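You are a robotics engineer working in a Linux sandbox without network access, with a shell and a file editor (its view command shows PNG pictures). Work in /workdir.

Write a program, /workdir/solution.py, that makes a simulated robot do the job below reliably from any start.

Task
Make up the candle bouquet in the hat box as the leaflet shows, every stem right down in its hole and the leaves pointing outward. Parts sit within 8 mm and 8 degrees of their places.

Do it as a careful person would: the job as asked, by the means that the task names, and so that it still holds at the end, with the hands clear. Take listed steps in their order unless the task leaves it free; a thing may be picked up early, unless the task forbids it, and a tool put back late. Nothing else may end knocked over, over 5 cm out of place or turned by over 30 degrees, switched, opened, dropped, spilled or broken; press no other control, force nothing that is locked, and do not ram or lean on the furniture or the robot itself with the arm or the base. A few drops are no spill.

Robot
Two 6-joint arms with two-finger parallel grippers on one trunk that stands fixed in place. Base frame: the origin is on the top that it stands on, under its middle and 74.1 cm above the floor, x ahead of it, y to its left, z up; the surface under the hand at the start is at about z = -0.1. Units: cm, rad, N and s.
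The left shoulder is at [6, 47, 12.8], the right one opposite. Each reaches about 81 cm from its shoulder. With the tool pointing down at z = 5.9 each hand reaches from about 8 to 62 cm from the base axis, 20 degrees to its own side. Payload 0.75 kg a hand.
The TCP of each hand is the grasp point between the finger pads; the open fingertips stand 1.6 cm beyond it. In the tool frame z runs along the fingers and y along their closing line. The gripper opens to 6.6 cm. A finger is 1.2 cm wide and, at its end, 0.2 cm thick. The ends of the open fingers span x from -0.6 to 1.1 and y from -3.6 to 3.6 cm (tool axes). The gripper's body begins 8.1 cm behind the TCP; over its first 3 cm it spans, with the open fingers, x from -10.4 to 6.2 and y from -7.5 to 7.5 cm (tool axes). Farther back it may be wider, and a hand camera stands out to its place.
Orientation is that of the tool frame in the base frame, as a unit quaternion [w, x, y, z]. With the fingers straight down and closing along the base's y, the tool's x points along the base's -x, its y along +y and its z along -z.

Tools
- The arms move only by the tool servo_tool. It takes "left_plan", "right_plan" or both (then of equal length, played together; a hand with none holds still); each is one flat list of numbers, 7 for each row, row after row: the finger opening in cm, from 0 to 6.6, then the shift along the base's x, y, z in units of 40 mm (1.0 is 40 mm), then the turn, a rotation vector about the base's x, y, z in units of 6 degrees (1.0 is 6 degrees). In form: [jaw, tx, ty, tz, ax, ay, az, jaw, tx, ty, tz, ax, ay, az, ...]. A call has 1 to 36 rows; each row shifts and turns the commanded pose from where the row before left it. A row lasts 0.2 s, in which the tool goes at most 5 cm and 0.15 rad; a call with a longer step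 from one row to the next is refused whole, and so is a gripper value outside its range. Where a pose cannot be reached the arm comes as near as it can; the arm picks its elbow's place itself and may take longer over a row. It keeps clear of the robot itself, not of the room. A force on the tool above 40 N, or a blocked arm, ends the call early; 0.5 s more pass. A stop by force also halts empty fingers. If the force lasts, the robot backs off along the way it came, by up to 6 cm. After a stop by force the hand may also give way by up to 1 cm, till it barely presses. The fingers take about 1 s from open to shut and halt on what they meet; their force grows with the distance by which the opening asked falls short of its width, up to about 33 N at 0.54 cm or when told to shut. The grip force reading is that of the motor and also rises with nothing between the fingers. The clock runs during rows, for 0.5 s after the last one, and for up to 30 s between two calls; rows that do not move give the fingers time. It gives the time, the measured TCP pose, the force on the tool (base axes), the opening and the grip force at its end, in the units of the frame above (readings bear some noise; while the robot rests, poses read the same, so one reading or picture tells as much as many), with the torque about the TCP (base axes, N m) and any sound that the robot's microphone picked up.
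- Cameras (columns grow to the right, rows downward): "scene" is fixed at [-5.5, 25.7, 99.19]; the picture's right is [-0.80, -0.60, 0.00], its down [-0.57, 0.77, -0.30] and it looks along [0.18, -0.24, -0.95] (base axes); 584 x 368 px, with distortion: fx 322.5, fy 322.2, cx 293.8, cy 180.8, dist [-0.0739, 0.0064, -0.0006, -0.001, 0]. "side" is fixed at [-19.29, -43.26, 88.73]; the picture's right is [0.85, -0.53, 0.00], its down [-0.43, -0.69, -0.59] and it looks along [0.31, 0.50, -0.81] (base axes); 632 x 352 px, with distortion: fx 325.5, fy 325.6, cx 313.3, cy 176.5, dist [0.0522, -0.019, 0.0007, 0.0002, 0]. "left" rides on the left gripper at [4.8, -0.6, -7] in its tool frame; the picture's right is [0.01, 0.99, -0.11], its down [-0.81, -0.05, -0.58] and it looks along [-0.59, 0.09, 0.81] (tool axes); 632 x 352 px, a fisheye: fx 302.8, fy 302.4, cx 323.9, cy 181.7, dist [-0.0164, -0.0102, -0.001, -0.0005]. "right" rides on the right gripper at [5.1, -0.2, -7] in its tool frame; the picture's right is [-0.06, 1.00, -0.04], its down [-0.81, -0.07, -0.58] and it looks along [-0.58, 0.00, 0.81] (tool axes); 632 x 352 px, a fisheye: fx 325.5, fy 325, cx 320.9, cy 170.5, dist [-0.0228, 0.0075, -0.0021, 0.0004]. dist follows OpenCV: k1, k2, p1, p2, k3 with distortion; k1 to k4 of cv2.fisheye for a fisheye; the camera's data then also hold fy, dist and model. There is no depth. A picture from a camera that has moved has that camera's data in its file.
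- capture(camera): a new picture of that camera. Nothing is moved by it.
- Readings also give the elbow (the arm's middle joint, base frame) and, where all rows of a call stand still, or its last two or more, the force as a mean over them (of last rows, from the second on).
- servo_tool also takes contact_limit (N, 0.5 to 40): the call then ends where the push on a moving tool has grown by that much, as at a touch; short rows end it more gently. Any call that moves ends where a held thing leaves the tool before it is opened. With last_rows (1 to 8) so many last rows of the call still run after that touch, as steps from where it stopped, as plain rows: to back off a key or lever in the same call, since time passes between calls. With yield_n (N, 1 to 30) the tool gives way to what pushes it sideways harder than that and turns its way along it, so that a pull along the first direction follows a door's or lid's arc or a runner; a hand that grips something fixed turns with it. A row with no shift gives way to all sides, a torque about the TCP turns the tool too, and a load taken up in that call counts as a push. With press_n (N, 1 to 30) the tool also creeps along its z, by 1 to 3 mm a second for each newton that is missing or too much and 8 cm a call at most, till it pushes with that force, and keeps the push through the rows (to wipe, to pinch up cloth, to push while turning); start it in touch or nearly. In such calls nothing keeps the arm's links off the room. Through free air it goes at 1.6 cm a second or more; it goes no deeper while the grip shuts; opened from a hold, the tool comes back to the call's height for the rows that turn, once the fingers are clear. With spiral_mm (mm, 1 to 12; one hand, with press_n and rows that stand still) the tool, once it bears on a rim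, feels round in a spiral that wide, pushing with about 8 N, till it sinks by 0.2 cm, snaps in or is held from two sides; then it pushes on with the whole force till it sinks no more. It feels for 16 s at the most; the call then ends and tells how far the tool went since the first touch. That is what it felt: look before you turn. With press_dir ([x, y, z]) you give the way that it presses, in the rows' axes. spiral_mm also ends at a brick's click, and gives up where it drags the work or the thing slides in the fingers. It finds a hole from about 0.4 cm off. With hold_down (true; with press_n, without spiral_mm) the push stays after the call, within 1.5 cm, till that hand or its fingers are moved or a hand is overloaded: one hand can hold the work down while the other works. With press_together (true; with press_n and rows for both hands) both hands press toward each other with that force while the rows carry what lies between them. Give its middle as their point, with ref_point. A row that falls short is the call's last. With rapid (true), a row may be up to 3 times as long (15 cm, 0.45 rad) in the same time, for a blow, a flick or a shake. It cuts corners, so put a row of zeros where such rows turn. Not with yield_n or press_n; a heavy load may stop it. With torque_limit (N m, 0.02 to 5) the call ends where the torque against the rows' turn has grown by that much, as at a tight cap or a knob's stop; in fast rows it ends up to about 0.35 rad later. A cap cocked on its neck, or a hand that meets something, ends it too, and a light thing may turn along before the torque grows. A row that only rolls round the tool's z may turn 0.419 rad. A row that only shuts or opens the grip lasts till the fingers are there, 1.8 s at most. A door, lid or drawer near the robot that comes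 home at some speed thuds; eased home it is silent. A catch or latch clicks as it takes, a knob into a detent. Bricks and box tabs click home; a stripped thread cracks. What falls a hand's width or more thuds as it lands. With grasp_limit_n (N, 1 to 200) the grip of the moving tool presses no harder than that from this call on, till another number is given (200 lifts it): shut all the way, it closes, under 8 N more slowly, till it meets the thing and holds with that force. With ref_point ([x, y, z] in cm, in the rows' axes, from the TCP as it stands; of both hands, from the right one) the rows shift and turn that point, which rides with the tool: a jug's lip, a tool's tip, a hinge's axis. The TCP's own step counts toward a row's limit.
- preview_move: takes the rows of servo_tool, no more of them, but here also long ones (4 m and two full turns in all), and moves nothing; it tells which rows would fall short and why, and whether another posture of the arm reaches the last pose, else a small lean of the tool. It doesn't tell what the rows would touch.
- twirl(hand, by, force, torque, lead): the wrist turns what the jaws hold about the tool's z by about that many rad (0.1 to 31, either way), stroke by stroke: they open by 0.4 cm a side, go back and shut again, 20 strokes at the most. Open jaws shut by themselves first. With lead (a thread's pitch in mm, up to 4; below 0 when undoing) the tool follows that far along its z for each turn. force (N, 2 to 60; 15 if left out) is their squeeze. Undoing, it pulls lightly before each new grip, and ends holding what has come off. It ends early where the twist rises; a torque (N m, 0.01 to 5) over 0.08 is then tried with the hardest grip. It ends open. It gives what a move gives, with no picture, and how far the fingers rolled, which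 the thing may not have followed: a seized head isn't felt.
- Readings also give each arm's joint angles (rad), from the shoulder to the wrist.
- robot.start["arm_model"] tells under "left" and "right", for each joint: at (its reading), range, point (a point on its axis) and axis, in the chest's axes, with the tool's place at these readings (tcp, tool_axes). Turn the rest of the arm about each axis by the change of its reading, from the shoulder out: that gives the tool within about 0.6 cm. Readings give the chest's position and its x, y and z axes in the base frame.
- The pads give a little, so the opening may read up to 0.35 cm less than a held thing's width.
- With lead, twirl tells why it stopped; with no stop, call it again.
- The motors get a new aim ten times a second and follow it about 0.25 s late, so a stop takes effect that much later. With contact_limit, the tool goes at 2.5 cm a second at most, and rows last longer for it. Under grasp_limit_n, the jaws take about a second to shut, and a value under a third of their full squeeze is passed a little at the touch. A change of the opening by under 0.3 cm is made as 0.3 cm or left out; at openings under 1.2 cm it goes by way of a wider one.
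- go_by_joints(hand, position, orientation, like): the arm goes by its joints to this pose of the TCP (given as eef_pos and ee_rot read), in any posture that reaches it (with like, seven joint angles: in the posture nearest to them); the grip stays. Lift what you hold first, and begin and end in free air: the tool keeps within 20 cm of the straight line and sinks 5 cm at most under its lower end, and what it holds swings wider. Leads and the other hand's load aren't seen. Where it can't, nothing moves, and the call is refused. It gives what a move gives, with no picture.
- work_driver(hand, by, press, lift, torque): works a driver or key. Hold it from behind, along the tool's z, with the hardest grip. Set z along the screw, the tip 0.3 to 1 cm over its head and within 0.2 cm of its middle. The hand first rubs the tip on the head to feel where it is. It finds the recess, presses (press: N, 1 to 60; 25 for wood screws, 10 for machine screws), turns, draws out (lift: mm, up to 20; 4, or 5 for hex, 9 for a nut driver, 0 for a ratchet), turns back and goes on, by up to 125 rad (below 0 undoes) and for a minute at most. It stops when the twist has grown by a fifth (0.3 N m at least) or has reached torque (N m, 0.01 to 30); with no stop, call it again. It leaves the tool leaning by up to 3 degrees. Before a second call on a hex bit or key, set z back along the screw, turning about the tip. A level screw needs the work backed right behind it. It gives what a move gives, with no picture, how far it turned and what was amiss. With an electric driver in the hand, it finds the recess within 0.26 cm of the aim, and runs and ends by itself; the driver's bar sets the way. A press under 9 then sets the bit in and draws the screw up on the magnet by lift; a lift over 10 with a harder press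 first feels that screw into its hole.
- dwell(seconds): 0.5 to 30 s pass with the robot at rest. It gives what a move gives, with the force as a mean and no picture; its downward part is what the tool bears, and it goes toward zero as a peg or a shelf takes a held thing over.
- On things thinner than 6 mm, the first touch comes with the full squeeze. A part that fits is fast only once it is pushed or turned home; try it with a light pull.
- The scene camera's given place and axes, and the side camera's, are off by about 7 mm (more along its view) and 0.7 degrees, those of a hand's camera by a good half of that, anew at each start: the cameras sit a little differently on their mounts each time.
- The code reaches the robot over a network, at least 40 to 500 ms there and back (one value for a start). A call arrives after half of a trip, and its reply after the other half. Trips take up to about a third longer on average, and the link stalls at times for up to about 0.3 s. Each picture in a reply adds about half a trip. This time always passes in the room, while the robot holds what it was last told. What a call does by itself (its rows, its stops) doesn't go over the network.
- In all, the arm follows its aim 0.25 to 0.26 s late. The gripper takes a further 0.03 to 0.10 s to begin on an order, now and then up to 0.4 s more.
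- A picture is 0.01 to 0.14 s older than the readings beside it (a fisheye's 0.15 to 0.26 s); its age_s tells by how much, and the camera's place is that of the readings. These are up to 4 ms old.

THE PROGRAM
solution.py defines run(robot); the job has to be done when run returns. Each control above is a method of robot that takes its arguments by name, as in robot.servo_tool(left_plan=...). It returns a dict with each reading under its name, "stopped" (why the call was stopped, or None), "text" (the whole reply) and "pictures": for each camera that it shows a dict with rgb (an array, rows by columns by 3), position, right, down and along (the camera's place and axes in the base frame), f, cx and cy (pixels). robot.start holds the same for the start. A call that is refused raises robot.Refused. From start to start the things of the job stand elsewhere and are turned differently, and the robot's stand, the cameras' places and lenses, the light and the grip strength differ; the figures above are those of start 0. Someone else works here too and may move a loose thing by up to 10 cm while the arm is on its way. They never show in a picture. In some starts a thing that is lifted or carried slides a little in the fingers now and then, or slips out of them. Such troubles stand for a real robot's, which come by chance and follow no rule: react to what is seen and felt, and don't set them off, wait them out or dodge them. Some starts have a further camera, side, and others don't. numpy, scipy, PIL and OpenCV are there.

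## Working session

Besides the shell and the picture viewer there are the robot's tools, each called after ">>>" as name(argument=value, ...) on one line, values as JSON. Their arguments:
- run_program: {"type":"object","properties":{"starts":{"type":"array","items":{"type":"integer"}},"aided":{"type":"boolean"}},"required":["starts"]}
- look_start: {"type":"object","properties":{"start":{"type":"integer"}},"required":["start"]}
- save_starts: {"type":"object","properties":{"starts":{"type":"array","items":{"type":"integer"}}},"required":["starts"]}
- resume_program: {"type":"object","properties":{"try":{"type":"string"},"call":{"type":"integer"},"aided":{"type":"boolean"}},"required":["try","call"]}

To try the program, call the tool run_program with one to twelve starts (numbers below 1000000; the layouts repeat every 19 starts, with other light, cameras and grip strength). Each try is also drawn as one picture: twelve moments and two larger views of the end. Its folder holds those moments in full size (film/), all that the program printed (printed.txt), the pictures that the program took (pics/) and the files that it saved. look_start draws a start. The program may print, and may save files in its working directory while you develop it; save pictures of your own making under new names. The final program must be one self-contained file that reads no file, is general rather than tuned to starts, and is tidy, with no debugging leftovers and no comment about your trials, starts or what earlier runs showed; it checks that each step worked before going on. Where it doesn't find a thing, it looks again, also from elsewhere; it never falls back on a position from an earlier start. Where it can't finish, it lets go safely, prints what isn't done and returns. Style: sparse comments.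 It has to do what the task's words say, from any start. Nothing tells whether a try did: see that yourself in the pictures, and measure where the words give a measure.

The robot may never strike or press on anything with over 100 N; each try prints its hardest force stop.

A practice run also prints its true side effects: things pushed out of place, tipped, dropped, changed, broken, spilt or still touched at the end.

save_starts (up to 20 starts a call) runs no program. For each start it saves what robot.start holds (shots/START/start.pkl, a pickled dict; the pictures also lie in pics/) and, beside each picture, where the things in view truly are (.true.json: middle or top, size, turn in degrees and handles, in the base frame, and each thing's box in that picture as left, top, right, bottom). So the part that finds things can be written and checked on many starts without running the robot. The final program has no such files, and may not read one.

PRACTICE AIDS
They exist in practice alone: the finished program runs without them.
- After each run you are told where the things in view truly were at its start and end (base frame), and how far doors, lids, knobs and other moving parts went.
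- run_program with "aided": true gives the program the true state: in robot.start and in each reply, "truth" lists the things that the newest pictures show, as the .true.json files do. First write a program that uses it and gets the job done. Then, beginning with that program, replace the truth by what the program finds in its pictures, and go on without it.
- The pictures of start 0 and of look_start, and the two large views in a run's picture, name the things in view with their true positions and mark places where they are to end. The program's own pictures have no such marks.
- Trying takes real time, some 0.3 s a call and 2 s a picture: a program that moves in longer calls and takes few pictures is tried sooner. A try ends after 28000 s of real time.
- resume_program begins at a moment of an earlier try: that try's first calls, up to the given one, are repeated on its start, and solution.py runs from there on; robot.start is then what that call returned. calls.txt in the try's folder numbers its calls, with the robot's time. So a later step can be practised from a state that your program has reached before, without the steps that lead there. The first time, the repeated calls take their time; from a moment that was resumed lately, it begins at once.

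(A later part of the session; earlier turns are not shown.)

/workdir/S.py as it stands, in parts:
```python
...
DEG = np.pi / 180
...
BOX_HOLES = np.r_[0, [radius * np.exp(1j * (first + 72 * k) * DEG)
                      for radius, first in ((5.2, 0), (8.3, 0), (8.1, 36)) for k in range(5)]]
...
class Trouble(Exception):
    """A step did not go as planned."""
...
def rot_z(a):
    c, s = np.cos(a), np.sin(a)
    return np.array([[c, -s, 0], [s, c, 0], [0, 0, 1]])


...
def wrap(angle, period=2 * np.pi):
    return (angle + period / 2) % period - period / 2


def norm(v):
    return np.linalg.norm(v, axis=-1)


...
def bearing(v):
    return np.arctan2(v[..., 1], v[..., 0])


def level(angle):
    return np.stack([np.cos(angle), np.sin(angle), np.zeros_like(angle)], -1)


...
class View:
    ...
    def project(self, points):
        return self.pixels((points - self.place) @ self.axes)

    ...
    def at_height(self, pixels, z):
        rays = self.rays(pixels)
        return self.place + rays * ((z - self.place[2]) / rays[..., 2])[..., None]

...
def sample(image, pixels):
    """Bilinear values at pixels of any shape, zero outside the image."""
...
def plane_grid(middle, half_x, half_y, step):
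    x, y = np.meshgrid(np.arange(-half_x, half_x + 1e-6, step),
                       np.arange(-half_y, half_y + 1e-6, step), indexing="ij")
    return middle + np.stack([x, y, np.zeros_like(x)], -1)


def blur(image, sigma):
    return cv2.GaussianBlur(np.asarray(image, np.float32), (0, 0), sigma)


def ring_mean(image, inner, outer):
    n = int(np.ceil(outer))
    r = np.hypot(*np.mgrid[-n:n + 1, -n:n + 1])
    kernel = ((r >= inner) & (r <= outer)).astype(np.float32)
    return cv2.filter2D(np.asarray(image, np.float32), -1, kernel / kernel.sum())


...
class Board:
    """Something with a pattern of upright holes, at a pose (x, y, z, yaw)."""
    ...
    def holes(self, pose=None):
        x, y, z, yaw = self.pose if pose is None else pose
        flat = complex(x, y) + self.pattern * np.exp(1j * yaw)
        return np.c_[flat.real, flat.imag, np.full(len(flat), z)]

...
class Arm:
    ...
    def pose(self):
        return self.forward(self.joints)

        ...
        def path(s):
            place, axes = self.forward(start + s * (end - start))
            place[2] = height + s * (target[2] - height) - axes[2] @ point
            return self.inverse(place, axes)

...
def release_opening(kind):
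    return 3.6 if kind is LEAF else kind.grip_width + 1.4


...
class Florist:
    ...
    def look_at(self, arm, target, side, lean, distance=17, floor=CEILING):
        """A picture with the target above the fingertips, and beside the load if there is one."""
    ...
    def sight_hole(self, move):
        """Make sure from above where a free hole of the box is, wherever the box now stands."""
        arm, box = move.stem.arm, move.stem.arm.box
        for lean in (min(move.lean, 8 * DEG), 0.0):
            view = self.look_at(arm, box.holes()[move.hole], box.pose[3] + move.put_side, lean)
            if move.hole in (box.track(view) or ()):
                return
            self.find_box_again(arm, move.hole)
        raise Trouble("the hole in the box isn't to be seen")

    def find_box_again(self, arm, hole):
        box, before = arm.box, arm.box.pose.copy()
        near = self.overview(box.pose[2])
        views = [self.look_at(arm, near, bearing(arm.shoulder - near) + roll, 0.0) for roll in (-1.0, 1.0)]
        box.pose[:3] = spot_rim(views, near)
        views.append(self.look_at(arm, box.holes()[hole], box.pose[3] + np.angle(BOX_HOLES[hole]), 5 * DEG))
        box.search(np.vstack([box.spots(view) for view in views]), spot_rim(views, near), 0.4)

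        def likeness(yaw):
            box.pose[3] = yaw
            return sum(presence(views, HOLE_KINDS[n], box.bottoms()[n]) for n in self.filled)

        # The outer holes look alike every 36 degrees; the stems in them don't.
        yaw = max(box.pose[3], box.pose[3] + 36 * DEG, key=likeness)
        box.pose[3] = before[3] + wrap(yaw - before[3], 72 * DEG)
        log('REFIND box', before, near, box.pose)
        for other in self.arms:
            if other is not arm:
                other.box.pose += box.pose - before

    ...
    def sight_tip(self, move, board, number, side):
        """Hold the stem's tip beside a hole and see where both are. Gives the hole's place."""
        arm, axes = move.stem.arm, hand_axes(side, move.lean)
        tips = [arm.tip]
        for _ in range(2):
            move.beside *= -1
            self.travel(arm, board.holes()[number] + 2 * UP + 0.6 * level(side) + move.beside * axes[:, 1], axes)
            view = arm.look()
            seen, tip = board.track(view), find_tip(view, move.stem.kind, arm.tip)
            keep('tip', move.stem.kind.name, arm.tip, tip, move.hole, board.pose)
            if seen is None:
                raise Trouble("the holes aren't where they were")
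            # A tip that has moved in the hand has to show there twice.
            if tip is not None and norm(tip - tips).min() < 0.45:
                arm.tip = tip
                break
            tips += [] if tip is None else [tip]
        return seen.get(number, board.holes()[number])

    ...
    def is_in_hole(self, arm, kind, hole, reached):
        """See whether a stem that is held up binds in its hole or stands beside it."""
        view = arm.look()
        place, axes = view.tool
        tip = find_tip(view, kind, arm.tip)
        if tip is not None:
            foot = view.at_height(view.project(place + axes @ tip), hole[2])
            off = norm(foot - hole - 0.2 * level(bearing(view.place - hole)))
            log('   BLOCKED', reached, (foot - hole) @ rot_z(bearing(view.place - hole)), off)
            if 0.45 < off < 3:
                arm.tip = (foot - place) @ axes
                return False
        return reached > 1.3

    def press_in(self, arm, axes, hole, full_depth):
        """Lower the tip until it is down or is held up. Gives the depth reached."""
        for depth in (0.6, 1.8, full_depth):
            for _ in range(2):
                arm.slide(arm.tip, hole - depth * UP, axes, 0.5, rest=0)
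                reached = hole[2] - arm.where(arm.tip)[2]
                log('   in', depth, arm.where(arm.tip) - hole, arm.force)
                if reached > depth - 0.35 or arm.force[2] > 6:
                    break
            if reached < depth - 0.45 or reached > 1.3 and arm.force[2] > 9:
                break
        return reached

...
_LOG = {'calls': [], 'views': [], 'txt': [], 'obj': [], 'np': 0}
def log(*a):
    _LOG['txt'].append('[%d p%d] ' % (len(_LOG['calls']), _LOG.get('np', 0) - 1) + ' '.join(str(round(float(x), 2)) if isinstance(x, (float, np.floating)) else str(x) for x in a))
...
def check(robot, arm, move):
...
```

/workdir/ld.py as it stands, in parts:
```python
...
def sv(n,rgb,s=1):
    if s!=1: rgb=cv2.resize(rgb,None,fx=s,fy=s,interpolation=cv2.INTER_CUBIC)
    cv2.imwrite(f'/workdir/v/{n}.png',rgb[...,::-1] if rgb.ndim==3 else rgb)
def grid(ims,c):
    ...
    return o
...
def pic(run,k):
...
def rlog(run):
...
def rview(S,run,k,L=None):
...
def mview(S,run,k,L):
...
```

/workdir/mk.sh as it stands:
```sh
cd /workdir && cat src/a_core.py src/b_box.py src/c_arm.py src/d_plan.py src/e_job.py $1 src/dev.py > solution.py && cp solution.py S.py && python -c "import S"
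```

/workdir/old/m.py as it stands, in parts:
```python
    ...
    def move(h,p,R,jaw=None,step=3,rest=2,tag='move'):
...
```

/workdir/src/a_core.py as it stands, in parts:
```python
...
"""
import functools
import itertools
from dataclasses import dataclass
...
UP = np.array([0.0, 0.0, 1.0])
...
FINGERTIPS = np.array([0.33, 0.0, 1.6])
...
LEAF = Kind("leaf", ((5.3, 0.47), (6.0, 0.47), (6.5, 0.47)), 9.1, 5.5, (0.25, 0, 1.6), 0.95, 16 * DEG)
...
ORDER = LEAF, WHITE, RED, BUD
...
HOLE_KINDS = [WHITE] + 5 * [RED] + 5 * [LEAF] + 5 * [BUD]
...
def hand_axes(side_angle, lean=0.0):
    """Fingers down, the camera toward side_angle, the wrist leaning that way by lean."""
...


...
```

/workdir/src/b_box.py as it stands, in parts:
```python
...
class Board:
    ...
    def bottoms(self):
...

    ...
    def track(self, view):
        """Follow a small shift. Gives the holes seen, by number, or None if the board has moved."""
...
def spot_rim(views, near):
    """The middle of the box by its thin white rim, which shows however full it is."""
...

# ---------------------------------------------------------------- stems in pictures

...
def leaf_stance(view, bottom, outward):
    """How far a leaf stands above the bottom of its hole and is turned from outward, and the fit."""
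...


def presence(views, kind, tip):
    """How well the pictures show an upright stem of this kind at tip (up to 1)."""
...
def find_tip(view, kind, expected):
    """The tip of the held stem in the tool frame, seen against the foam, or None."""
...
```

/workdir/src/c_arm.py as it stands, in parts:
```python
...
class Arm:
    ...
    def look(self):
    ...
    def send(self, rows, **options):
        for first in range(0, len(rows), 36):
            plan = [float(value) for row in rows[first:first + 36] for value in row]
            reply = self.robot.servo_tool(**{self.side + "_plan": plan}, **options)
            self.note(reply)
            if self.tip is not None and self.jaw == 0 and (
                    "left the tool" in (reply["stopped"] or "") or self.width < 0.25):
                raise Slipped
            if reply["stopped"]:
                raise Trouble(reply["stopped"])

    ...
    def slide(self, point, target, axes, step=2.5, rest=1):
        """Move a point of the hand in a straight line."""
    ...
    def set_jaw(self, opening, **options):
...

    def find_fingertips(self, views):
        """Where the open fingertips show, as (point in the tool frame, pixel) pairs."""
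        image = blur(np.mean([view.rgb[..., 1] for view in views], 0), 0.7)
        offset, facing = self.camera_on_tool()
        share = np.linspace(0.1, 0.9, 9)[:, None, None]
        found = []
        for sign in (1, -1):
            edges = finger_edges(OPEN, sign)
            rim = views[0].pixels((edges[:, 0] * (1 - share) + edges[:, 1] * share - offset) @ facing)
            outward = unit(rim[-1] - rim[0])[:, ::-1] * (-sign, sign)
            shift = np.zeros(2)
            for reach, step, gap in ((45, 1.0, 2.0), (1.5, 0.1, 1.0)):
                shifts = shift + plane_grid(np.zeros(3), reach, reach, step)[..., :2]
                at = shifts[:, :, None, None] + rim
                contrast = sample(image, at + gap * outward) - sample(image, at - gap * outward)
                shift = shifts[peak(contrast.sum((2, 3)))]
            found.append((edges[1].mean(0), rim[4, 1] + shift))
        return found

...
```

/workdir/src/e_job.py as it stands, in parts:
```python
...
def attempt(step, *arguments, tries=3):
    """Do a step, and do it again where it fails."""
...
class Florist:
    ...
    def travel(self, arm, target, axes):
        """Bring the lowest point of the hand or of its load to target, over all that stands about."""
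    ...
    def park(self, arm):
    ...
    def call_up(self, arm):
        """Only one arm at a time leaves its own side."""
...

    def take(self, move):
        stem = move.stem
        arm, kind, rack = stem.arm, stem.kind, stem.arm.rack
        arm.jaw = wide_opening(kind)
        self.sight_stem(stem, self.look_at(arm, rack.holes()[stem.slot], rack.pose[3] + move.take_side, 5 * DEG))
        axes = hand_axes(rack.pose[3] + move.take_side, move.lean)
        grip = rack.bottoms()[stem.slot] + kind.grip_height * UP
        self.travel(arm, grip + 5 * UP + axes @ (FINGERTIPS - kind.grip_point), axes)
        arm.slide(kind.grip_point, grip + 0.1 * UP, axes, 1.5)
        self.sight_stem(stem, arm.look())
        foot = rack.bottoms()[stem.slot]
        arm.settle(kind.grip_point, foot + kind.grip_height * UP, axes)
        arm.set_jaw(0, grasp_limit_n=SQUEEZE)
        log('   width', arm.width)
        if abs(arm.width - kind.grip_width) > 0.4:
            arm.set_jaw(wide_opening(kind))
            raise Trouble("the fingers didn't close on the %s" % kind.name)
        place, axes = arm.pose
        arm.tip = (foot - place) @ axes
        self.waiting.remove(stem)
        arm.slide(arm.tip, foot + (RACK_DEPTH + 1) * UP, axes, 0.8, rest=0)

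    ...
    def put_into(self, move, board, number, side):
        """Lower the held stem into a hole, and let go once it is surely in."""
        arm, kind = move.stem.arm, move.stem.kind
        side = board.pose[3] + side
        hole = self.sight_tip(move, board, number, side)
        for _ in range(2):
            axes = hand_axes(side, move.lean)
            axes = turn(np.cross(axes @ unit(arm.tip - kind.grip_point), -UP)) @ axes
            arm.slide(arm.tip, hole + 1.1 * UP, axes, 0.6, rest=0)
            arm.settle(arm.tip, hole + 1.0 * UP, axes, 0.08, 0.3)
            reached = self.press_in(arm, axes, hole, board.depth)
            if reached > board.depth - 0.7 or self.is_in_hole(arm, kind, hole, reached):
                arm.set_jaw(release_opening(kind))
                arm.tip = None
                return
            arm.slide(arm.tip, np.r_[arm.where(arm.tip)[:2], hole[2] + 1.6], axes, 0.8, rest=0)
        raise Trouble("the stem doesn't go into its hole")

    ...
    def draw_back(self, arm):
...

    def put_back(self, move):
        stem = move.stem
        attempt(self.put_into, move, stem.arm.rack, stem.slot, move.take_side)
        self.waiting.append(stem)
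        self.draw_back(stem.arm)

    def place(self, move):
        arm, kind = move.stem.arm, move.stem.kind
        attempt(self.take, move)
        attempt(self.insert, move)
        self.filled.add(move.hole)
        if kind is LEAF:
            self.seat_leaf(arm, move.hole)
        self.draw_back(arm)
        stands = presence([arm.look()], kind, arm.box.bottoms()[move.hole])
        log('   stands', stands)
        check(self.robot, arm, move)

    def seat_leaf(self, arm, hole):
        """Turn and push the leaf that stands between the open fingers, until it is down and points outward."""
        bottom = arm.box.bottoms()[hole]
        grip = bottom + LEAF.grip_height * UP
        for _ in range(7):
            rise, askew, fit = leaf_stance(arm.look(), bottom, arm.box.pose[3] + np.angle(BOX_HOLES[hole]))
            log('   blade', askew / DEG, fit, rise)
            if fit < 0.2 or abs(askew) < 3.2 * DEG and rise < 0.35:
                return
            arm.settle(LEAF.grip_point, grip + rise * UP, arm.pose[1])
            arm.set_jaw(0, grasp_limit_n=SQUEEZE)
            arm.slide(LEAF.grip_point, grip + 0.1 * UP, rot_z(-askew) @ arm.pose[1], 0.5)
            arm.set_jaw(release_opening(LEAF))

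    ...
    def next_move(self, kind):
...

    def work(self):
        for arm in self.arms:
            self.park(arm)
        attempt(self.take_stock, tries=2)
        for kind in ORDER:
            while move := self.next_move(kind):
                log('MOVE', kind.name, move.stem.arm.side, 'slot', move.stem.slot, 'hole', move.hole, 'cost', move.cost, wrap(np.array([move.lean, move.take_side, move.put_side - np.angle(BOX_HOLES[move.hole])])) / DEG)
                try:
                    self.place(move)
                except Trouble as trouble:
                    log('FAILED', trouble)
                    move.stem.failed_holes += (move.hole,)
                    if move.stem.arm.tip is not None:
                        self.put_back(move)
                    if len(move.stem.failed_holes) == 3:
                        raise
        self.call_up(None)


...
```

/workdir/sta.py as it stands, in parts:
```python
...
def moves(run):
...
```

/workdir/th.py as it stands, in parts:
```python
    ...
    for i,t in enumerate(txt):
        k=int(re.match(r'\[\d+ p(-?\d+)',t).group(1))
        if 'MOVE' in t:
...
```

```bash
cd /workdir && grep -h BLOCKED runs/016*/log.txt | sed 's/.*BLOCKED//; s/  */ /g; s/ -\?0\. *\]/]/' | sort -n | awk '{printf "%s;",$0}'; echo; grep -h "ODD" runs/016*/log.txt | head; grep "REFIND\|CHAOS box\|FAILED" runs/016*/log.txt | sed 's/.*start//; s/.log.txt//; s/  */ /g' | head -14; echo; grep -v settle runs/016_start15/log.txt | awk '/MOVE bud/{n++} n==2' | cut -c1-110; grep -v settle runs/016_start12/log.txt | awk '/MOVE bud/{n++} n==2' | cut -c1-110 | head -12
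```

```text
 -0.16 [ 0.67 -0.4] 0.61; -0.13 [-0.39 0.13] 0.6; -0.12 [ 0.32 -0.02] 0.12; -0.1 [0.86 0.4] 0.77; -0.08 [ 0.47 -0.03] 0.27; -0.06 [0.72 0.1] 0.53; -0.05 [0.48 0.17] 0.33; -0.04 [0.18 0.03] 0.04; -0.03 [ 0.17 -0.15] 0.16; -0.0 [-0.65 0.35] 0.92; -0.0 [0.79 0.37] 0.7; 0.01 [-0.2 -0.] 0.4; 0.01 [-0.3 -0.19] 0.53; 0.01 [0.21 0.17] 0.17; 0.02 [-0.48 -0.21] 0.71; 0.03 [0.26 0.04] 0.07; 0.04 [ 0.02 -0.24] 0.3; 0.05 [ 0.39 -0.14] 0.24; 0.05 [0.12 0.13] 0.15; 0.06 [-0.72 0.33] 0.97; 0.09 [-0.46 0.26] 0.71; 0.13 [ 0.11 -0.2] 0.22; 0.14 [-0.44 -0.44] 0.78; 0.14 [-0.83 0.25] 1.06; 0.36 [0.28 0.01] 0.09; 0.42 [ 0.27 -0.04] 0.08; 0.66 [ 0.65 -0.5] 0.67; 0.72 [-0.83 -0.17] 1.05; 1.01 [0.14 0.16] 0.17; 1.43 [0.34 0.02] 0.14; 1.52 [0.26 0.08] 0.1; 1.62 [ 0.3 -0.08] 0.12; 1.63 [ 0.39 -0.03] 0.2; 1.66 [ 0.32 -0.02] 0.12; 1.66 [ 0.35 -0.16] 0.22; 1.66 [0.33 0.03] 0.13; 1.69 [0.29 0.04] 0.1; 1.71 [0.36 0.04] 0.17; 1.89 [ 0.3 -0.02] 0.1; 1.91 [0.29 0.1] 0.13; 1.94 [ 0.32 -0.05] 0.13; 1.94 [0.39 0.02] 0.19; 1.97 [ 0.18 -0.11] 0.11; 2.02 [ 0.2 -0.] 0.01; 2.03 [0.23 0.03] 0.04; 2.06 [-0.1 -0.06] 0.31; 2.07 [0.25 0.09] 0.11; 2.08 [ 0.23 -0.09] 0.09; 2.11 [ 0.17 -0.12] 0.13; 2.12 [-0.44 0.05] 0.64; 2.13 [ 0.27 -0.04] 0.08; 2.21 [ 0.3 -0.2] 0.22; 2.22 [ 0.37 -0.] 0.17; 2.28 [ 0.29 -0.03] 0.09; 2.3 [0.22 0.03] 0.03; 2.37 [ 0.39 0.16] 0.25; 2.55 [0.12 0.02] 0.08; 2.56 [ 0.28 -0.16] 0.18; 2.65 [0.32 0.02] 0.12; 2.67 [ 0.21 0.27] 0.27;
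[290 p78] ODD {'right hand out of reach, approached as far as the arm can': "row 1 (row 1: the arm can't take that pose from this posture; short by 0.0 cm and 0.052 rad)"} None
[414 p114] ODD {'heard': 'thud'} None
12:[516 p130] REFIND box [17.18 4.49 5.25 0.15] [16.5 3.25 5.25] [16.99 4.48 5.25 0.12]
12:[527 p136] REFIND box [16.95 4.5 5.25 0.13] [16.5 3. 5.25] [16.98 4.52 5.25 0.13]
12:[538 p142] REFIND box [17.04 4.61 5.25 0.13] [16.25 2.75 5.25] [17.08 4.5 5.25 0.13]
12:[549 p148] REFIND box [17.07 4.59 5.25 0.14] [16.5 3.25 5.25] [17.05 4.59 5.25 0.14]
12:[560 p154] REFIND box [17.25 4.55 5.25 0.15] [16.5 3. 5.25] [17.16 4.59 5.25 0.12]
12:[571 p160] REFIND box [17.09 4.59 5.25 0.14] [16.5 3. 5.25] [17.15 4.55 5.25 0.14]
12:[571 p160] FAILED the hole in the box isn't to be seen
12:[600 p169] REFIND box [17.25 4.44 5.25 0.15] [16.5 3. 5.25] [17.01 4.52 5.25 0.13]
12:[611 p175] REFIND box [16.95 4.64 5.25 0.13] [16.25 2.75 5.25] [17. 4.46 5.25 0.13]
12:[622 p181] REFIND box [16.93 4.53 5.25 0.13] [16.5 3. 5.25] [17.09 4.5 5.25 0.13]
12:[633 p187] REFIND box [16.99 4.47 5.25 0.13] [16.5 3.25 5.25] [17.03 4.42 5.25 0.13]
12:[644 p193] REFIND box [17.18 4.48 5.25 0.15] [16.25 2.5 5.25] [17.08 4.44 5.25 0.12]
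12:[655 p199] REFIND box [16.9 4.65 5.25 0.12] [16.25 2.75 5.25] [17. 4.53 5.25 0.12]
12:[655 p199] FAILED the hole in the box isn't to be seen

[388 p109] MOVE bud left slot 5 hole 12 cost 3.18 [ 16. -45.   0.]
[391 p110]    track 6 [0 3 2 5 4 7] [ 0.08 -0.09] 0.18
[391 p110]    there 0.99
[395 p111]    track 2 [2 5] [-0.01  0.1 ] 0.12
[395 p111]    there 1.0
[397 p111]    width 2.16
[401 p112]    track 4 [12  2  7] [0.14 0.1 ] 0.26
[404 p113]    track 4 [13  8 12 11] [-0.05 -0.04] 0.16
[404 p113]    tip 0.36 [-0.1   0.05  0.03] [323.83  46.24]
[404 p113] CHAOS tip [0.88 0.13 0.  ]
[411 p113]    in 0.6 [ 0.19 -0.22 -0.18] [ 0.6 -1.7 11.8]
[412 p113]    in 2.5 [ 0.19 -0.15 -2.03] [ 1.1  1.1 13.2]
[413 p114]    tip 0.45 [-0.75 -0.15  0.25] [323.51  43.29]
[413 p114]    BLOCKED 2.03 [0.23 0.03 0.  ] 0.04
[414 p114] ODD {'heard': 'thud'} None
[416 p115]    stands 0.0
[416 p115]    TRUE stem rosebud [-3.2   0.95] foot -1.2 tilt 84 yaw  box [21.4, 3.3, 2.8] -80.0
[493 p122] MOVE bud left slot 5 hole 12 cost 1.9 [  14. -105.    0.]
[497 p123]    track 4 [1 3 5 7] [-0.07 -0.03] 0.11
[497 p123]    there 0.99
[501 p124]    track 4 [1 3 5 7] [0.01 0.03] 0.08
[501 p124]    there 0.99
[503 p124]    width 2.17
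[507 p125]    track 2 [2 7] [0.2  0.02] 0.22
[510 p127]    spot [16.5   3.25  5.25] 0.4
[516 p130] REFIND box [17.18  4.49  5.25  0.15] [16.5   3.25  5.25] [16.99  4.48  5.25  0.12]
[518 p131]    track 2 [2 7] [-0.09  0.03] 0.14
[521 p133]    spot [16.5   3.    5.25] 0.4
[527 p136] REFIND box [16.95  4.5   5.25  0.13] [16.5   3.    5.25] [16.98  4.52  5.25  0.13]
```

```bash
cd /workdir && grep "REFIND\|CHAOS box" runs/016_start1[456]/log.txt | sed 's/.*start//; s/.log.txt//; s/  */ /g; s/box \[[^]]*\]//' | cut -c1-90; python - <<'EOF'
from ld import *
o=[pic('016_start12',k)['rgb'][:180,160:480] for k in (125,131)]+[pic('016_start15',k)['rgb'][:180,160:480] for k in (113,114)]+[pic('015_start8',k)['rgb'][:180,160:480] for k in (101,)]+[pic('015_start10',k)['rgb'][:180,160:480] for k in (102,)]
sv('a',grid(o,3),1.5)
EOF
```

```text
14:[243 p69] CHAOS  [17.94 -2.04 5.24 0.2 ]
14:[255 p75] REFIND  [19.25 -2.75 5.24] [17.92 -1.98 5.24 0.2 ]
14:[491 p122] CHAOS  [17.89 -2.07 5.23 0.2 ]
14:[503 p128] REFIND  [19. -3. 5.23] [17.94 -2.08 5.23 0.2 ]
14:[537 p135] CHAOS  [17.99 -2.03 5.24 0.2 ]
14:[549 p141] REFIND  [19. -3. 5.24] [17.97 -2.02 5.24 0.2 ]
14:[601 p153] CHAOS  [17.93 -1.97 5.24 0.2 ]
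14:[613 p159] REFIND  [17.5 -3. 5.24] [17.94 -2.01 5.24 0.19]
15:[426 p117] CHAOS  [20.67 3.91 5.3 0.19]
15:[438 p123] REFIND  [20.75 2.25 5.3 ] [20.65 3.9 5.3 0.2 ]
15:[506 p139] CHAOS  [20.77 3.89 5.3 0.18]
15:[518 p145] REFIND  [20.5 2.25 5.3 ] [20.7 3.93 5.3 0.18]
16:[493 p124] CHAOS  [18.61 -0.59 5.33 -0.22]
16:[505 p130] REFIND  [19.25 0. 5.33] [18.6 -0.54 5.33 -0.21]
16:[553 p141] CHAOS  [18.63 -0.51 5.33 -0.21]
16:[565 p147] REFIND  [19.25 0. 5.33] [18.6 -0.56 5.33 -0.23]
```

View /workdir/v/a.png

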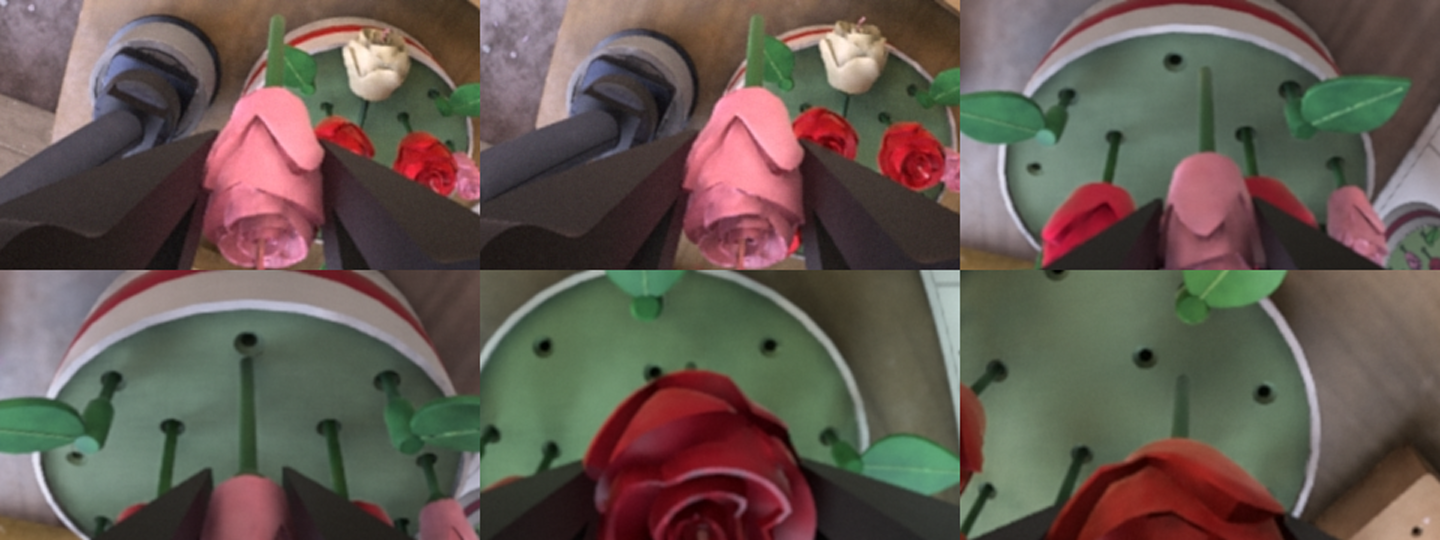

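```bash
cd /workdir && sh mk.sh && cat > t1.py <<'EOF'
import sys,re
from ld import *
import S
from S import *
def core(view,hole):
    grid=plane_grid(hole,1.0,1.0,0.05); top=sample(view.rgb[...,1],view.project(grid))
    return (ring_mean(top,0,3)[15:26,15:26].min()+3)/np.median(top)
R=[]
for run in sys.argv[1:]:
    L=rlog(run); tips=[(k,a) for t,k,a in L['obj'] if t=='tip']
    for t in L['txt']:
        if 'BLOCKED' not in t: continue
        k=int(re.match(r'\[\d+ p(-?\d+)',t).group(1)); j,a=[(j,a) for j,a in tips if j<k][-1]
        if a[4][2]<4.5: continue
        h=Board(BOX_HOLES,3.4,None,a[4]).holes()[a[3]]; v=rview(S,run,k,L); c=v.project(h).round().astype(int)
        im=cv2.resize(np.pad(v.rgb,((30,0),(0,0),(0,0)))[c[1]+10:c[1]+60,c[0]-17:c[0]+18].astype(np.uint8),None,fx=2,fy=2,interpolation=cv2.INTER_CUBIC)
        r=float(t.split('BLOCKED')[1].split()[0]); x=core(v,h); x0=core(rview(S,run,j,L),h)
        cv2.putText(im,'%.1f'%r,(0,10),0,.38,(255,255,0),1); cv2.putText(im,'%.2f %.2f'%(x,x0),(0,96),0,.38,(255,255,0),1); R.append((x/x0,im))
R.sort(key=lambda r:r[0]); sv('a',grid([r[1] for r in R],20))
EOF
python t1.py 016_start{12,14,15,16}
```

```text
Traceback (most recent call last):
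  File "/workdir/t1.py", line 16, in <module>
    im=cv2.resize(np.pad(v.rgb,((30,0),(0,0),(0,0)))[c[1]+10:c[1]+60,c[0]-17:c[0]+18].astype(np.uint8),None,fx=2,fy=2,interpolation=cv2.INTER_CUBIC)
cv2.error: OpenCV(4.12.0) /io/opencv/modules/imgproc/src/resize.cpp:4208: error: (-215:Assertion failed) !ssize.empty() in function 'resize'
```

View /workdir/v/a.png

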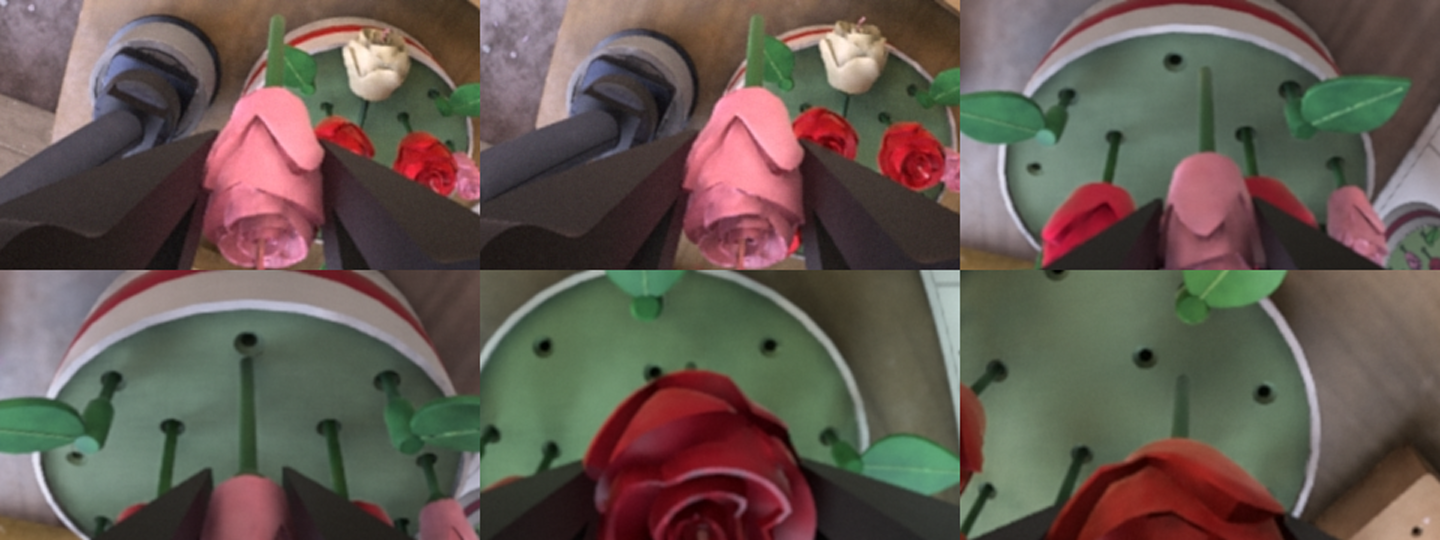

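```bash
cd /workdir && sed -i 's/((30,0),(0,0),(0,0)))\[c\[1\]+10:c\[1\]+60/((130,0),(0,0),(0,0)))[c[1]+110:c[1]+160/' t1.py && python t1.py 016_start{12,14,15,16}
```

```text
/workdir/t1.py:7: RuntimeWarning: divide by zero encountered in scalar divide
  return (ring_mean(top,0,3)[15:26,15:26].min()+3)/np.median(top)
```

View /workdir/v/a.png

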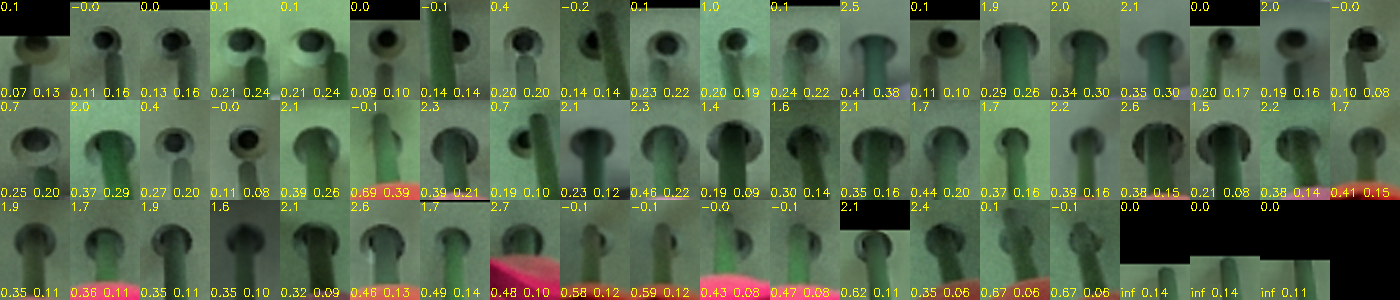

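```bash
cd /workdir && python - <<'EOF'
p='src/b_box.py'; s=open(p).read()
s=s.replace('''# ---------------------------------------------------------------- stems in pictures''','''def hole_is_free(view, hole):
    """Whether a hole shows its black core. A stem in it would look alike there and behind it."""
    green = view.rgb[..., 1] + 3
    core = ring_mean(sample(green, view.project(plane_grid(hole, 0.4, 0.4, 0.05))), 0, 3)[3:-3, 3:-3].min()
    behind = hole + np.linspace(0.4, 0.8, 9)[:, None] * level(bearing(hole - view.place))
    log('   core', core / np.median(sample(green, view.project(behind)) + 1e-6))
    return 0 < core < 0.5 * np.median(sample(green, view.project(behind)))


# ---------------------------------------------------------------- stems in pictures''')
open(p,'w').write(s)
p='src/e_job.py'; s=open(p).read()
a=s.index("        tip = find_tip(view, kind, arm.tip)\n        if tip is not None:"); b=s.index('    def press_in(')
s=s[:a]+'''        tip = find_tip(view, kind, arm.tip)
        foot = hole if tip is None else view.at_height(view.project(place + axes @ tip), hole[2])
        beside = hole_is_free(view, hole) or (foot - hole) @ level(bearing(view.place - hole)) > 0.6
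        log('   BLOCKED', reached, (foot - hole) @ rot_z(bearing(view.place - hole)), beside)
        if beside and 0.45 < norm(foot - hole) < 3:
            arm.tip = (foot - place) @ axes
        return reached > 1.3 and not beside

'''+s[b:]
s=s.replace("if reached < depth - 0.45 or reached > 1.3 and arm.force[2] > 9:","if reached < depth - 0.45 or arm.force[2] > 8:")
a=s.index("        for lean in (min(move.lean, 8 * DEG), 0.0):"); b=s.index('    def find_box_again(')
s=s[:a]+'''        for _ in range(2):
            view = self.look_at(arm, box.holes()[move.hole], box.pose[3] + move.put_side, min(move.lean, 8 * DEG))
            seen = box.track(view)
            log('   rim', norm(spot_rim([view], box.pose[:3]) - box.pose[:3]))
            if seen is not None and (len(seen) > 2 or norm(spot_rim([view], box.pose[:3]) - box.pose[:3]) < 0.6):
                return
            self.find_box_again(arm, move.hole)
        raise Trouble("the holes of the box aren't to be seen")

'''+s[b:]
s=s.replace("Make sure from above where a free hole of the box is, wherever the box now stands.","Make sure from above where the hole is, wherever the box now stands.")
open(p,'w').write(s)
EOF
sh mk.sh; cat > t1.py <<'EOF'
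import sys,re
from ld import *
import S,sta
from S import *
R=[];Q=[]
for run in sys.argv[1:]:
    L=rlog(run); tips=[(k,a) for t,k,a in L['obj'] if t=='tip']
    for t in L['txt']:
        if 'BLOCKED' not in t: continue
        k=int(re.match(r'\[\d+ p(-?\d+)',t).group(1)); j,a=[(j,a) for j,a in tips if j<k][-1]
        if a[4][2]<4.5: continue
        hole_is_free(rview(S,run,k,L),Board(BOX_HOLES,3.4,None,a[4]).holes()[a[3]]); R.append((float(t.split('BLOCKED')[1].split()[0]),float(S._LOG['txt'][-1].split()[-1])))
    for k,a in tips:
        if a[4][2]<4.5 or k-1 in [j for j,_ in tips]: continue
        v=mview(S,run,k-1,L); B=Board(BOX_HOLES,3.4,foam_holes,a[4]); d=norm(spot_rim([v],a[4][:3])-a[4][:3]); Q.append((d,len(B.track(v) or ())))
R=np.array(R); print('in',np.sort(R[R[:,0]>1.3,1])); print('out',np.sort(R[R[:,0]<1.3,1]))
Q=np.array(Q); print(len(Q),np.percentile(Q[:,0],(50,90)),Q[Q[:,0]>.45].tolist(),(Q[:,1]<3).sum())
I=np.array([m['ins'][0] for r in glob.glob('runs/01[35]*') for m in sta.moves(r[5:]) if m['ins']]); print(np.percentile(I[:,6],(50,90,97)),I[I[:,6]>5][:,[3,6]].tolist())
EOF
python t1.py 016_start{12,14,15,16} 013_start{2,3,5}
```

```text
in [0.3  0.37 0.4  0.41 0.45 0.47 0.47 0.5  0.52 0.53 0.54 0.54 0.55 0.55 0.56 0.56 0.57 0.57 0.57 0.58 0.59 0.6  0.61 0.61 0.62 0.62 0.62 0.63 0.63 0.68]
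out [0.   0.   0.   0.02 0.12 0.13 0.14 0.14 0.17 0.17 0.18 0.18 0.21 0.25 0.26 0.27 0.28 0.32 0.37 0.39 0.39 0.4  0.4  0.46 0.7  0.76 0.79 0.93 1.09]
120 [0.1 0.2] [[1.0816653826388574, 3.0], [1.699999999999678, 3.0], [1.726267650162935, 1.0], [1.7029386365926342, 3.0], [1.4999999999996632, 2.0], [1.746424919656986, 2.0], [1.8439088914584094, 1.0]] 23
[2.2  3.02 3.5 ] [[-0.28, 5.5], [-0.11, 6.6]]
```

```bash
cd /workdir && cat > t1.py <<'EOF'
import sys,re
from ld import *
import S,sta
from S import *
R=[]
for run in sys.argv[1:]:
    L=rlog(run); tips=[(k,a) for t,k,a in L['obj'] if t=='tip']
    for t in L['txt']:
        if 'BLOCKED' not in t: continue
        k=int(re.match(r'\[\d+ p(-?\d+)',t).group(1)); j,a=[(j,a) for j,a in tips if j<k][-1]
        if a[4][2]<4.5: continue
        view=rview(S,run,k,L); hole=Board(BOX_HOLES,3.4,None,a[4]).holes()[a[3]]
        grid=hole+plane_grid(np.array([0.2,0,0]),0.6,0.35,0.05)@rot_z(bearing(hole-view.place)).T
        p=cv2.blur(sample(view.rgb[...,1]+3,view.project(grid)),(5,2)).min(1)
        i=p[:14].argmin()
        R.append((float(t.split('BLOCKED')[1].split()[0]),p[i]/p[i:i+7].max(),p[i]/p[i:i+9].max()))
R=np.array(R)
for c in (1,2): print('in',np.sort(R[R[:,0]>1.3,c])); print('out',np.sort(R[R[:,0]<1.3,c]))
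EOF
python t1.py 016_start{12,14,15,16} 2>/dev/null
```

```text
in [0.12 0.41 0.41 0.44 0.48 0.57 0.57 0.59 0.61 0.64 0.64 0.66 0.67 0.68 0.68 0.68 0.69 0.69 0.69 0.71 0.73 0.73 0.76 0.78 0.81 0.82 0.84 0.85 0.88 0.99]
out [0.   0.2  0.27 0.27 0.28 0.32 0.35 0.37 0.38 0.39 0.41 0.43 0.45 0.55 0.61 0.66 0.68 0.69 0.7  0.74 0.75 0.76 0.81 0.83 0.94 0.96  nan  nan  nan]
in [0.12 0.29 0.37 0.39 0.4  0.52 0.55 0.55 0.56 0.58 0.59 0.59 0.6  0.6  0.61 0.63 0.63 0.64 0.64 0.64 0.67 0.68 0.71 0.72 0.73 0.74 0.75 0.79 0.8  0.82]
out [0.   0.15 0.16 0.19 0.2  0.22 0.24 0.26 0.26 0.27 0.29 0.31 0.32 0.33 0.42 0.43 0.46 0.5  0.56 0.57 0.62 0.7  0.73 0.74 0.94 0.96  nan  nan  nan]
```

```bash
cd /workdir && cat > t1.py <<'EOF'
import sys,re
from ld import *
from S import *
for run in [os.path.basename(r) for a in sys.argv[1:] for r in sorted(glob.glob(f'runs/{a}*'))]:
    L=rlog(run); first={}; last={}
    done=[int(t[1:].split()[0]) for t in L['txt'] if 'TRUE wax' in t]
    for i,(n,k,d) in enumerate(L['calls']):
        T=d.get('truth') or []
        for t in T:
            if t['name']=='hat box': b=t
        for t in T:
            if t['name']=='wax leaf' and t['foot_top_z'][0]-b['foot_top_z'][0]>2.3 and t['foot_top_z'][0]-b['foot_top_z'][0]<3:
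                j=round((bearing(np.array(t['centre'])-b['centre'])/DEG-b['yaw']-90)/72)%5
                e=wrap(t['yaw']-b['yaw']-90,72); last[j]=e
                if i+1 in done and j not in first: first[j]=e
    print(run[4:],*['%d>%d'%(first[j],last[j]) for j in first])
EOF
python t1.py 013 015 016
```

```text
start2 -2>-2 -1>0 -1>-2 0>0 1>0
start3 1>-1 0>-2 1>1 1>1 -2>-2
start5 -1>1 3>4 1>2 2>1 -5>-5
start6 -1>0 -1>0 -1>-2 -4>-3 0>0
start7 0>3 0>3 -1>-4 -1>-1 0>0
start8 -1>-1 2>2 0>-1 0>0 1>1
start10 -2>-3 -1>-1 4>4 0>0 -4>-4
start11 0>1 2>2 -2>-3 4>4 -1>-2
start8 -1>-1 1>3 1>1 -1>-1 -1>1
start9 -3>-3 0>-3 0>0 3>3 1>1
start12 -4>-5 0>0 -3>-3 -3>-3 0>0
start14 -2>-1 3>3 -2>-2 0>0 0>-1
start15 2>1 -2>-3 4>3 1>1 0>0
start16 3>3 -4>-4 4>3 2>2 1>1
```

```bash
cd /workdir && python - <<'EOF'
p='src/b_box.py'; s=open(p).read()
s=s.replace("return 0 < core < 0.5 * np.median","return 0 < core < 0.45 * np.median")
open(p,'w').write(s)
p='src/e_job.py'; s=open(p).read()
s=s.replace("if beside and 0.45 < norm(foot - hole) < 3:","if beside and 0.55 < norm(foot - hole) < 3:")
s=s.replace('''        axes = hand_axes(rack.pose[3] + move.take_side, move.lean)
        grip = rack.bottoms()[stem.slot] + kind.grip_height * UP
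        self.travel(arm, grip + 5 * UP + axes @ (FINGERTIPS - kind.grip_point), axes)
        arm.slide(kind.grip_point, grip + 0.1 * UP, axes, 1.5)
''','''        axes = hand_axes(rack.pose[3] + move.take_side, move.lean)
        self.approach(arm, kind, rack.bottoms()[stem.slot], axes)
''')
s=s.replace('''    def take(self, move):''','''    def approach(self, arm, kind, foot, axes):
        """Lower the open fingers round a standing stem."""
        grip = foot + kind.grip_height * UP
        self.travel(arm, grip + 5 * UP + axes @ (FINGERTIPS - kind.grip_point), axes)
        arm.slide(kind.grip_point, grip + 0.1 * UP, axes, 1.5)

    def take(self, move):''')
s=s.replace('''                arm.set_jaw(release_opening(kind))
                arm.tip = None
                return
''','''                arm.let_go(release_opening(kind))
                return
''')
a=s.index('    def place('); b=s.index('    def seat_leaf(')
s=s[:a]+s[b:]
s=s.replace("""        for _ in range(7):
            rise, askew""","""        for good_enough in np.linspace(2.6, 4.6, 7) * DEG:
            rise, askew""").replace("abs(askew) < 3.2 * DEG and","abs(askew) < good_enough and")
s=s[:s.index('    def work(self):')]+'''    def stands_in(self, move, board, number, side):
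        view = self.look_at(move.stem.arm, board.holes()[number], board.pose[3] + side, 5 * DEG)
        return presence([view], move.stem.kind, board.bottoms()[number]) > 0.2

    def place(self, move):
        stem, arm = move.stem, move.stem.arm
        try:
            attempt(self.take, move)
            attempt(self.insert, move)
        except Slipped:
            log('SLIPPED')
            arm.let_go(release_opening(stem.kind))
        else:
            self.filled.add(move.hole)
            if stem.kind is LEAF:
                self.seat_leaf(arm, move.hole)
            self.draw_back(arm)
            stands = presence([arm.look()], stem.kind, arm.box.bottoms()[move.hole])
            log('   stands', stands)
            check(self.robot, arm, move)
            if stands > 0.2:
                return
            self.filled.remove(move.hole)
        if self.stands_in(move, arm.box, move.hole, move.put_side):
            self.filled.add(move.hole)
        elif self.stands_in(move, arm.rack, stem.slot, move.take_side):
            self.waiting.append(stem)
            raise Trouble("a %s keeps slipping out of the fingers" % stem.kind.name)
        else:
            print("A %s has fallen." % stem.kind.name)

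    def survey(self, arm):
        """Pictures of the bouquet from above, which between them show every stem."""
        box = arm.box
        for _ in range(2):
            toward = bearing(arm.shoulder - box.pose[:3])
            views = [self.look_at(arm, box.pose[:3] + 4 * UP, toward + roll, 0.0, 25) for roll in (-2.1, 0, 2.1)]
            if norm(spot_rim(views, box.pose[:3]) - box.pose[:3]) < 0.6:
                return views
            self.find_box_again(arm, 0)
        raise Trouble("the hat box isn't to be seen")

    def crooked_leaves(self, arm, views):
        crooked = []
        for hole in self.filled:
            if HOLE_KINDS[hole] is LEAF:
                outward = arm.box.pose[3] + np.angle(BOX_HOLES[hole])
                stances = [leaf_stance(view, arm.box.bottoms()[hole], outward) for view in views]
                log('   SURVEY', hole, np.array(stances).ravel() * np.tile((1, 1 / DEG, 1), 3))
                _, askew, fit = max(stances, key=lambda stance: stance[2])
                if fit > 0.2 and abs(askew) > 6 * DEG:
                    crooked.append(hole)
        return crooked

    def straighten_leaves(self):
        for hole in self.crooked_leaves(self.active, self.survey(self.active)):
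            # The farther arm leans toward its own shoulder here, which suits it best.
            arm = max(self.arms, key=lambda arm: -arm.sign * (arm.box.holes()[hole] - arm.box.pose[:3])[1])
            self.survey(arm)
            arm.jaw = release_opening(LEAF)
            inward = arm.box.pose[3] + np.angle(-BOX_HOLES[hole])
            self.approach(arm, LEAF, arm.box.bottoms()[hole], hand_axes(inward, LEAF.lean))
            arm.box.track(arm.look())
            self.seat_leaf(arm, hole)
            self.draw_back(arm)

    def do_step(self, kind):
        while move := self.next_move(kind):
            log('MOVE', kind.name, move.stem.arm.side, 'slot', move.stem.slot, 'hole', move.hole, 'cost', move.cost, wrap(np.array([move.lean, move.take_side, move.put_side - np.angle(BOX_HOLES[move.hole])])) / DEG)
            try:
                self.place(move)
            except Trouble as trouble:
                log('FAILED', trouble)
                move.stem.failed_holes += (move.hole,)
                if move.stem.arm.tip is not None:
                    self.put_back(move)
                if len(move.stem.failed_holes) == 3:
                    raise

    def work(self):
        for arm in self.arms:
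            self.park(arm)
        attempt(self.take_stock, tries=2)
        for kind in ORDER:
            self.do_step(kind)
            if kind is LEAF:
                attempt(self.straighten_leaves)
        arm = self.active
        views = attempt(self.survey, arm)
        log('   FINAL', np.array([presence(views, HOLE_KINDS[hole], arm.box.bottoms()[hole]) for hole in range(16)]))
        self.filled = {hole for hole in self.filled
                       if presence(views, HOLE_KINDS[hole], arm.box.bottoms()[hole]) > 0.12}
        if self.crooked_leaves(arm, views):
            print("Not done: a leaf doesn't point outward.")

    def finish(self):
        """Clear the hands, and say what is missing."""
        with contextlib.suppress(Trouble):
            self.call_up(None)
        missing = [kind.name for hole, kind in enumerate(HOLE_KINDS) if hole not in self.filled]
        print("Not done: the bouquet lacks " + ", ".join(missing) + "." if missing else "Every stem is in its hole.")


def run(robot):
    florist = Florist(robot)
    try:
        florist.work()
    except Trouble as trouble:
        print("Stopped: %s." % trouble)
    florist.finish()
'''
a=s.index('    def put_back('); b=s.index('    def seat_leaf(')
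s=s[:a]+'''    def put_back(self, move):
        stem, arm = move.stem, move.stem.arm
        try:
            attempt(self.put_into, move, arm.rack, stem.slot, move.take_side)
            self.waiting.append(stem)
        except (Trouble, Slipped):
            with contextlib.suppress(Trouble, Slipped):
                self.lay_down(move)
            arm.let_go(release_opening(stem.kind))
        self.draw_back(arm)

    def lay_down(self, move):
        """Bring a stem that goes into no hole as low over its rack as it will go."""
        arm, rack = move.stem.arm, move.stem.arm.rack
        self.travel(arm, rack.pose[:3] + 0.3 * UP, hand_axes(rack.pose[3], move.lean + 50 * DEG))

'''+s[b:]
open(p,'w').write(s)
p='src/c_arm.py'; s=open(p).read()
s=s.replace('''    def find_fingertips(''','''    def let_go(self, opening):
        self.tip = None
        self.set_jaw(opening)

    def find_fingertips(''')
s=s.replace('''            reply = self.robot.servo_tool(**{self.side + "_plan": plan}, **options)
''','''            try:
                reply = self.robot.servo_tool(**{self.side + "_plan": plan}, **options)
            except self.robot.Refused as refusal:
                raise Trouble(refusal) from refusal
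''')
open(p,'w').write(s)
p='src/a_core.py'; s=open(p).read()
s=s.replace("import functools\n","import contextlib\nimport functools\n"); open(p,'w').write(s)
EOF
sh mk.sh
```

```text
(no output)
```

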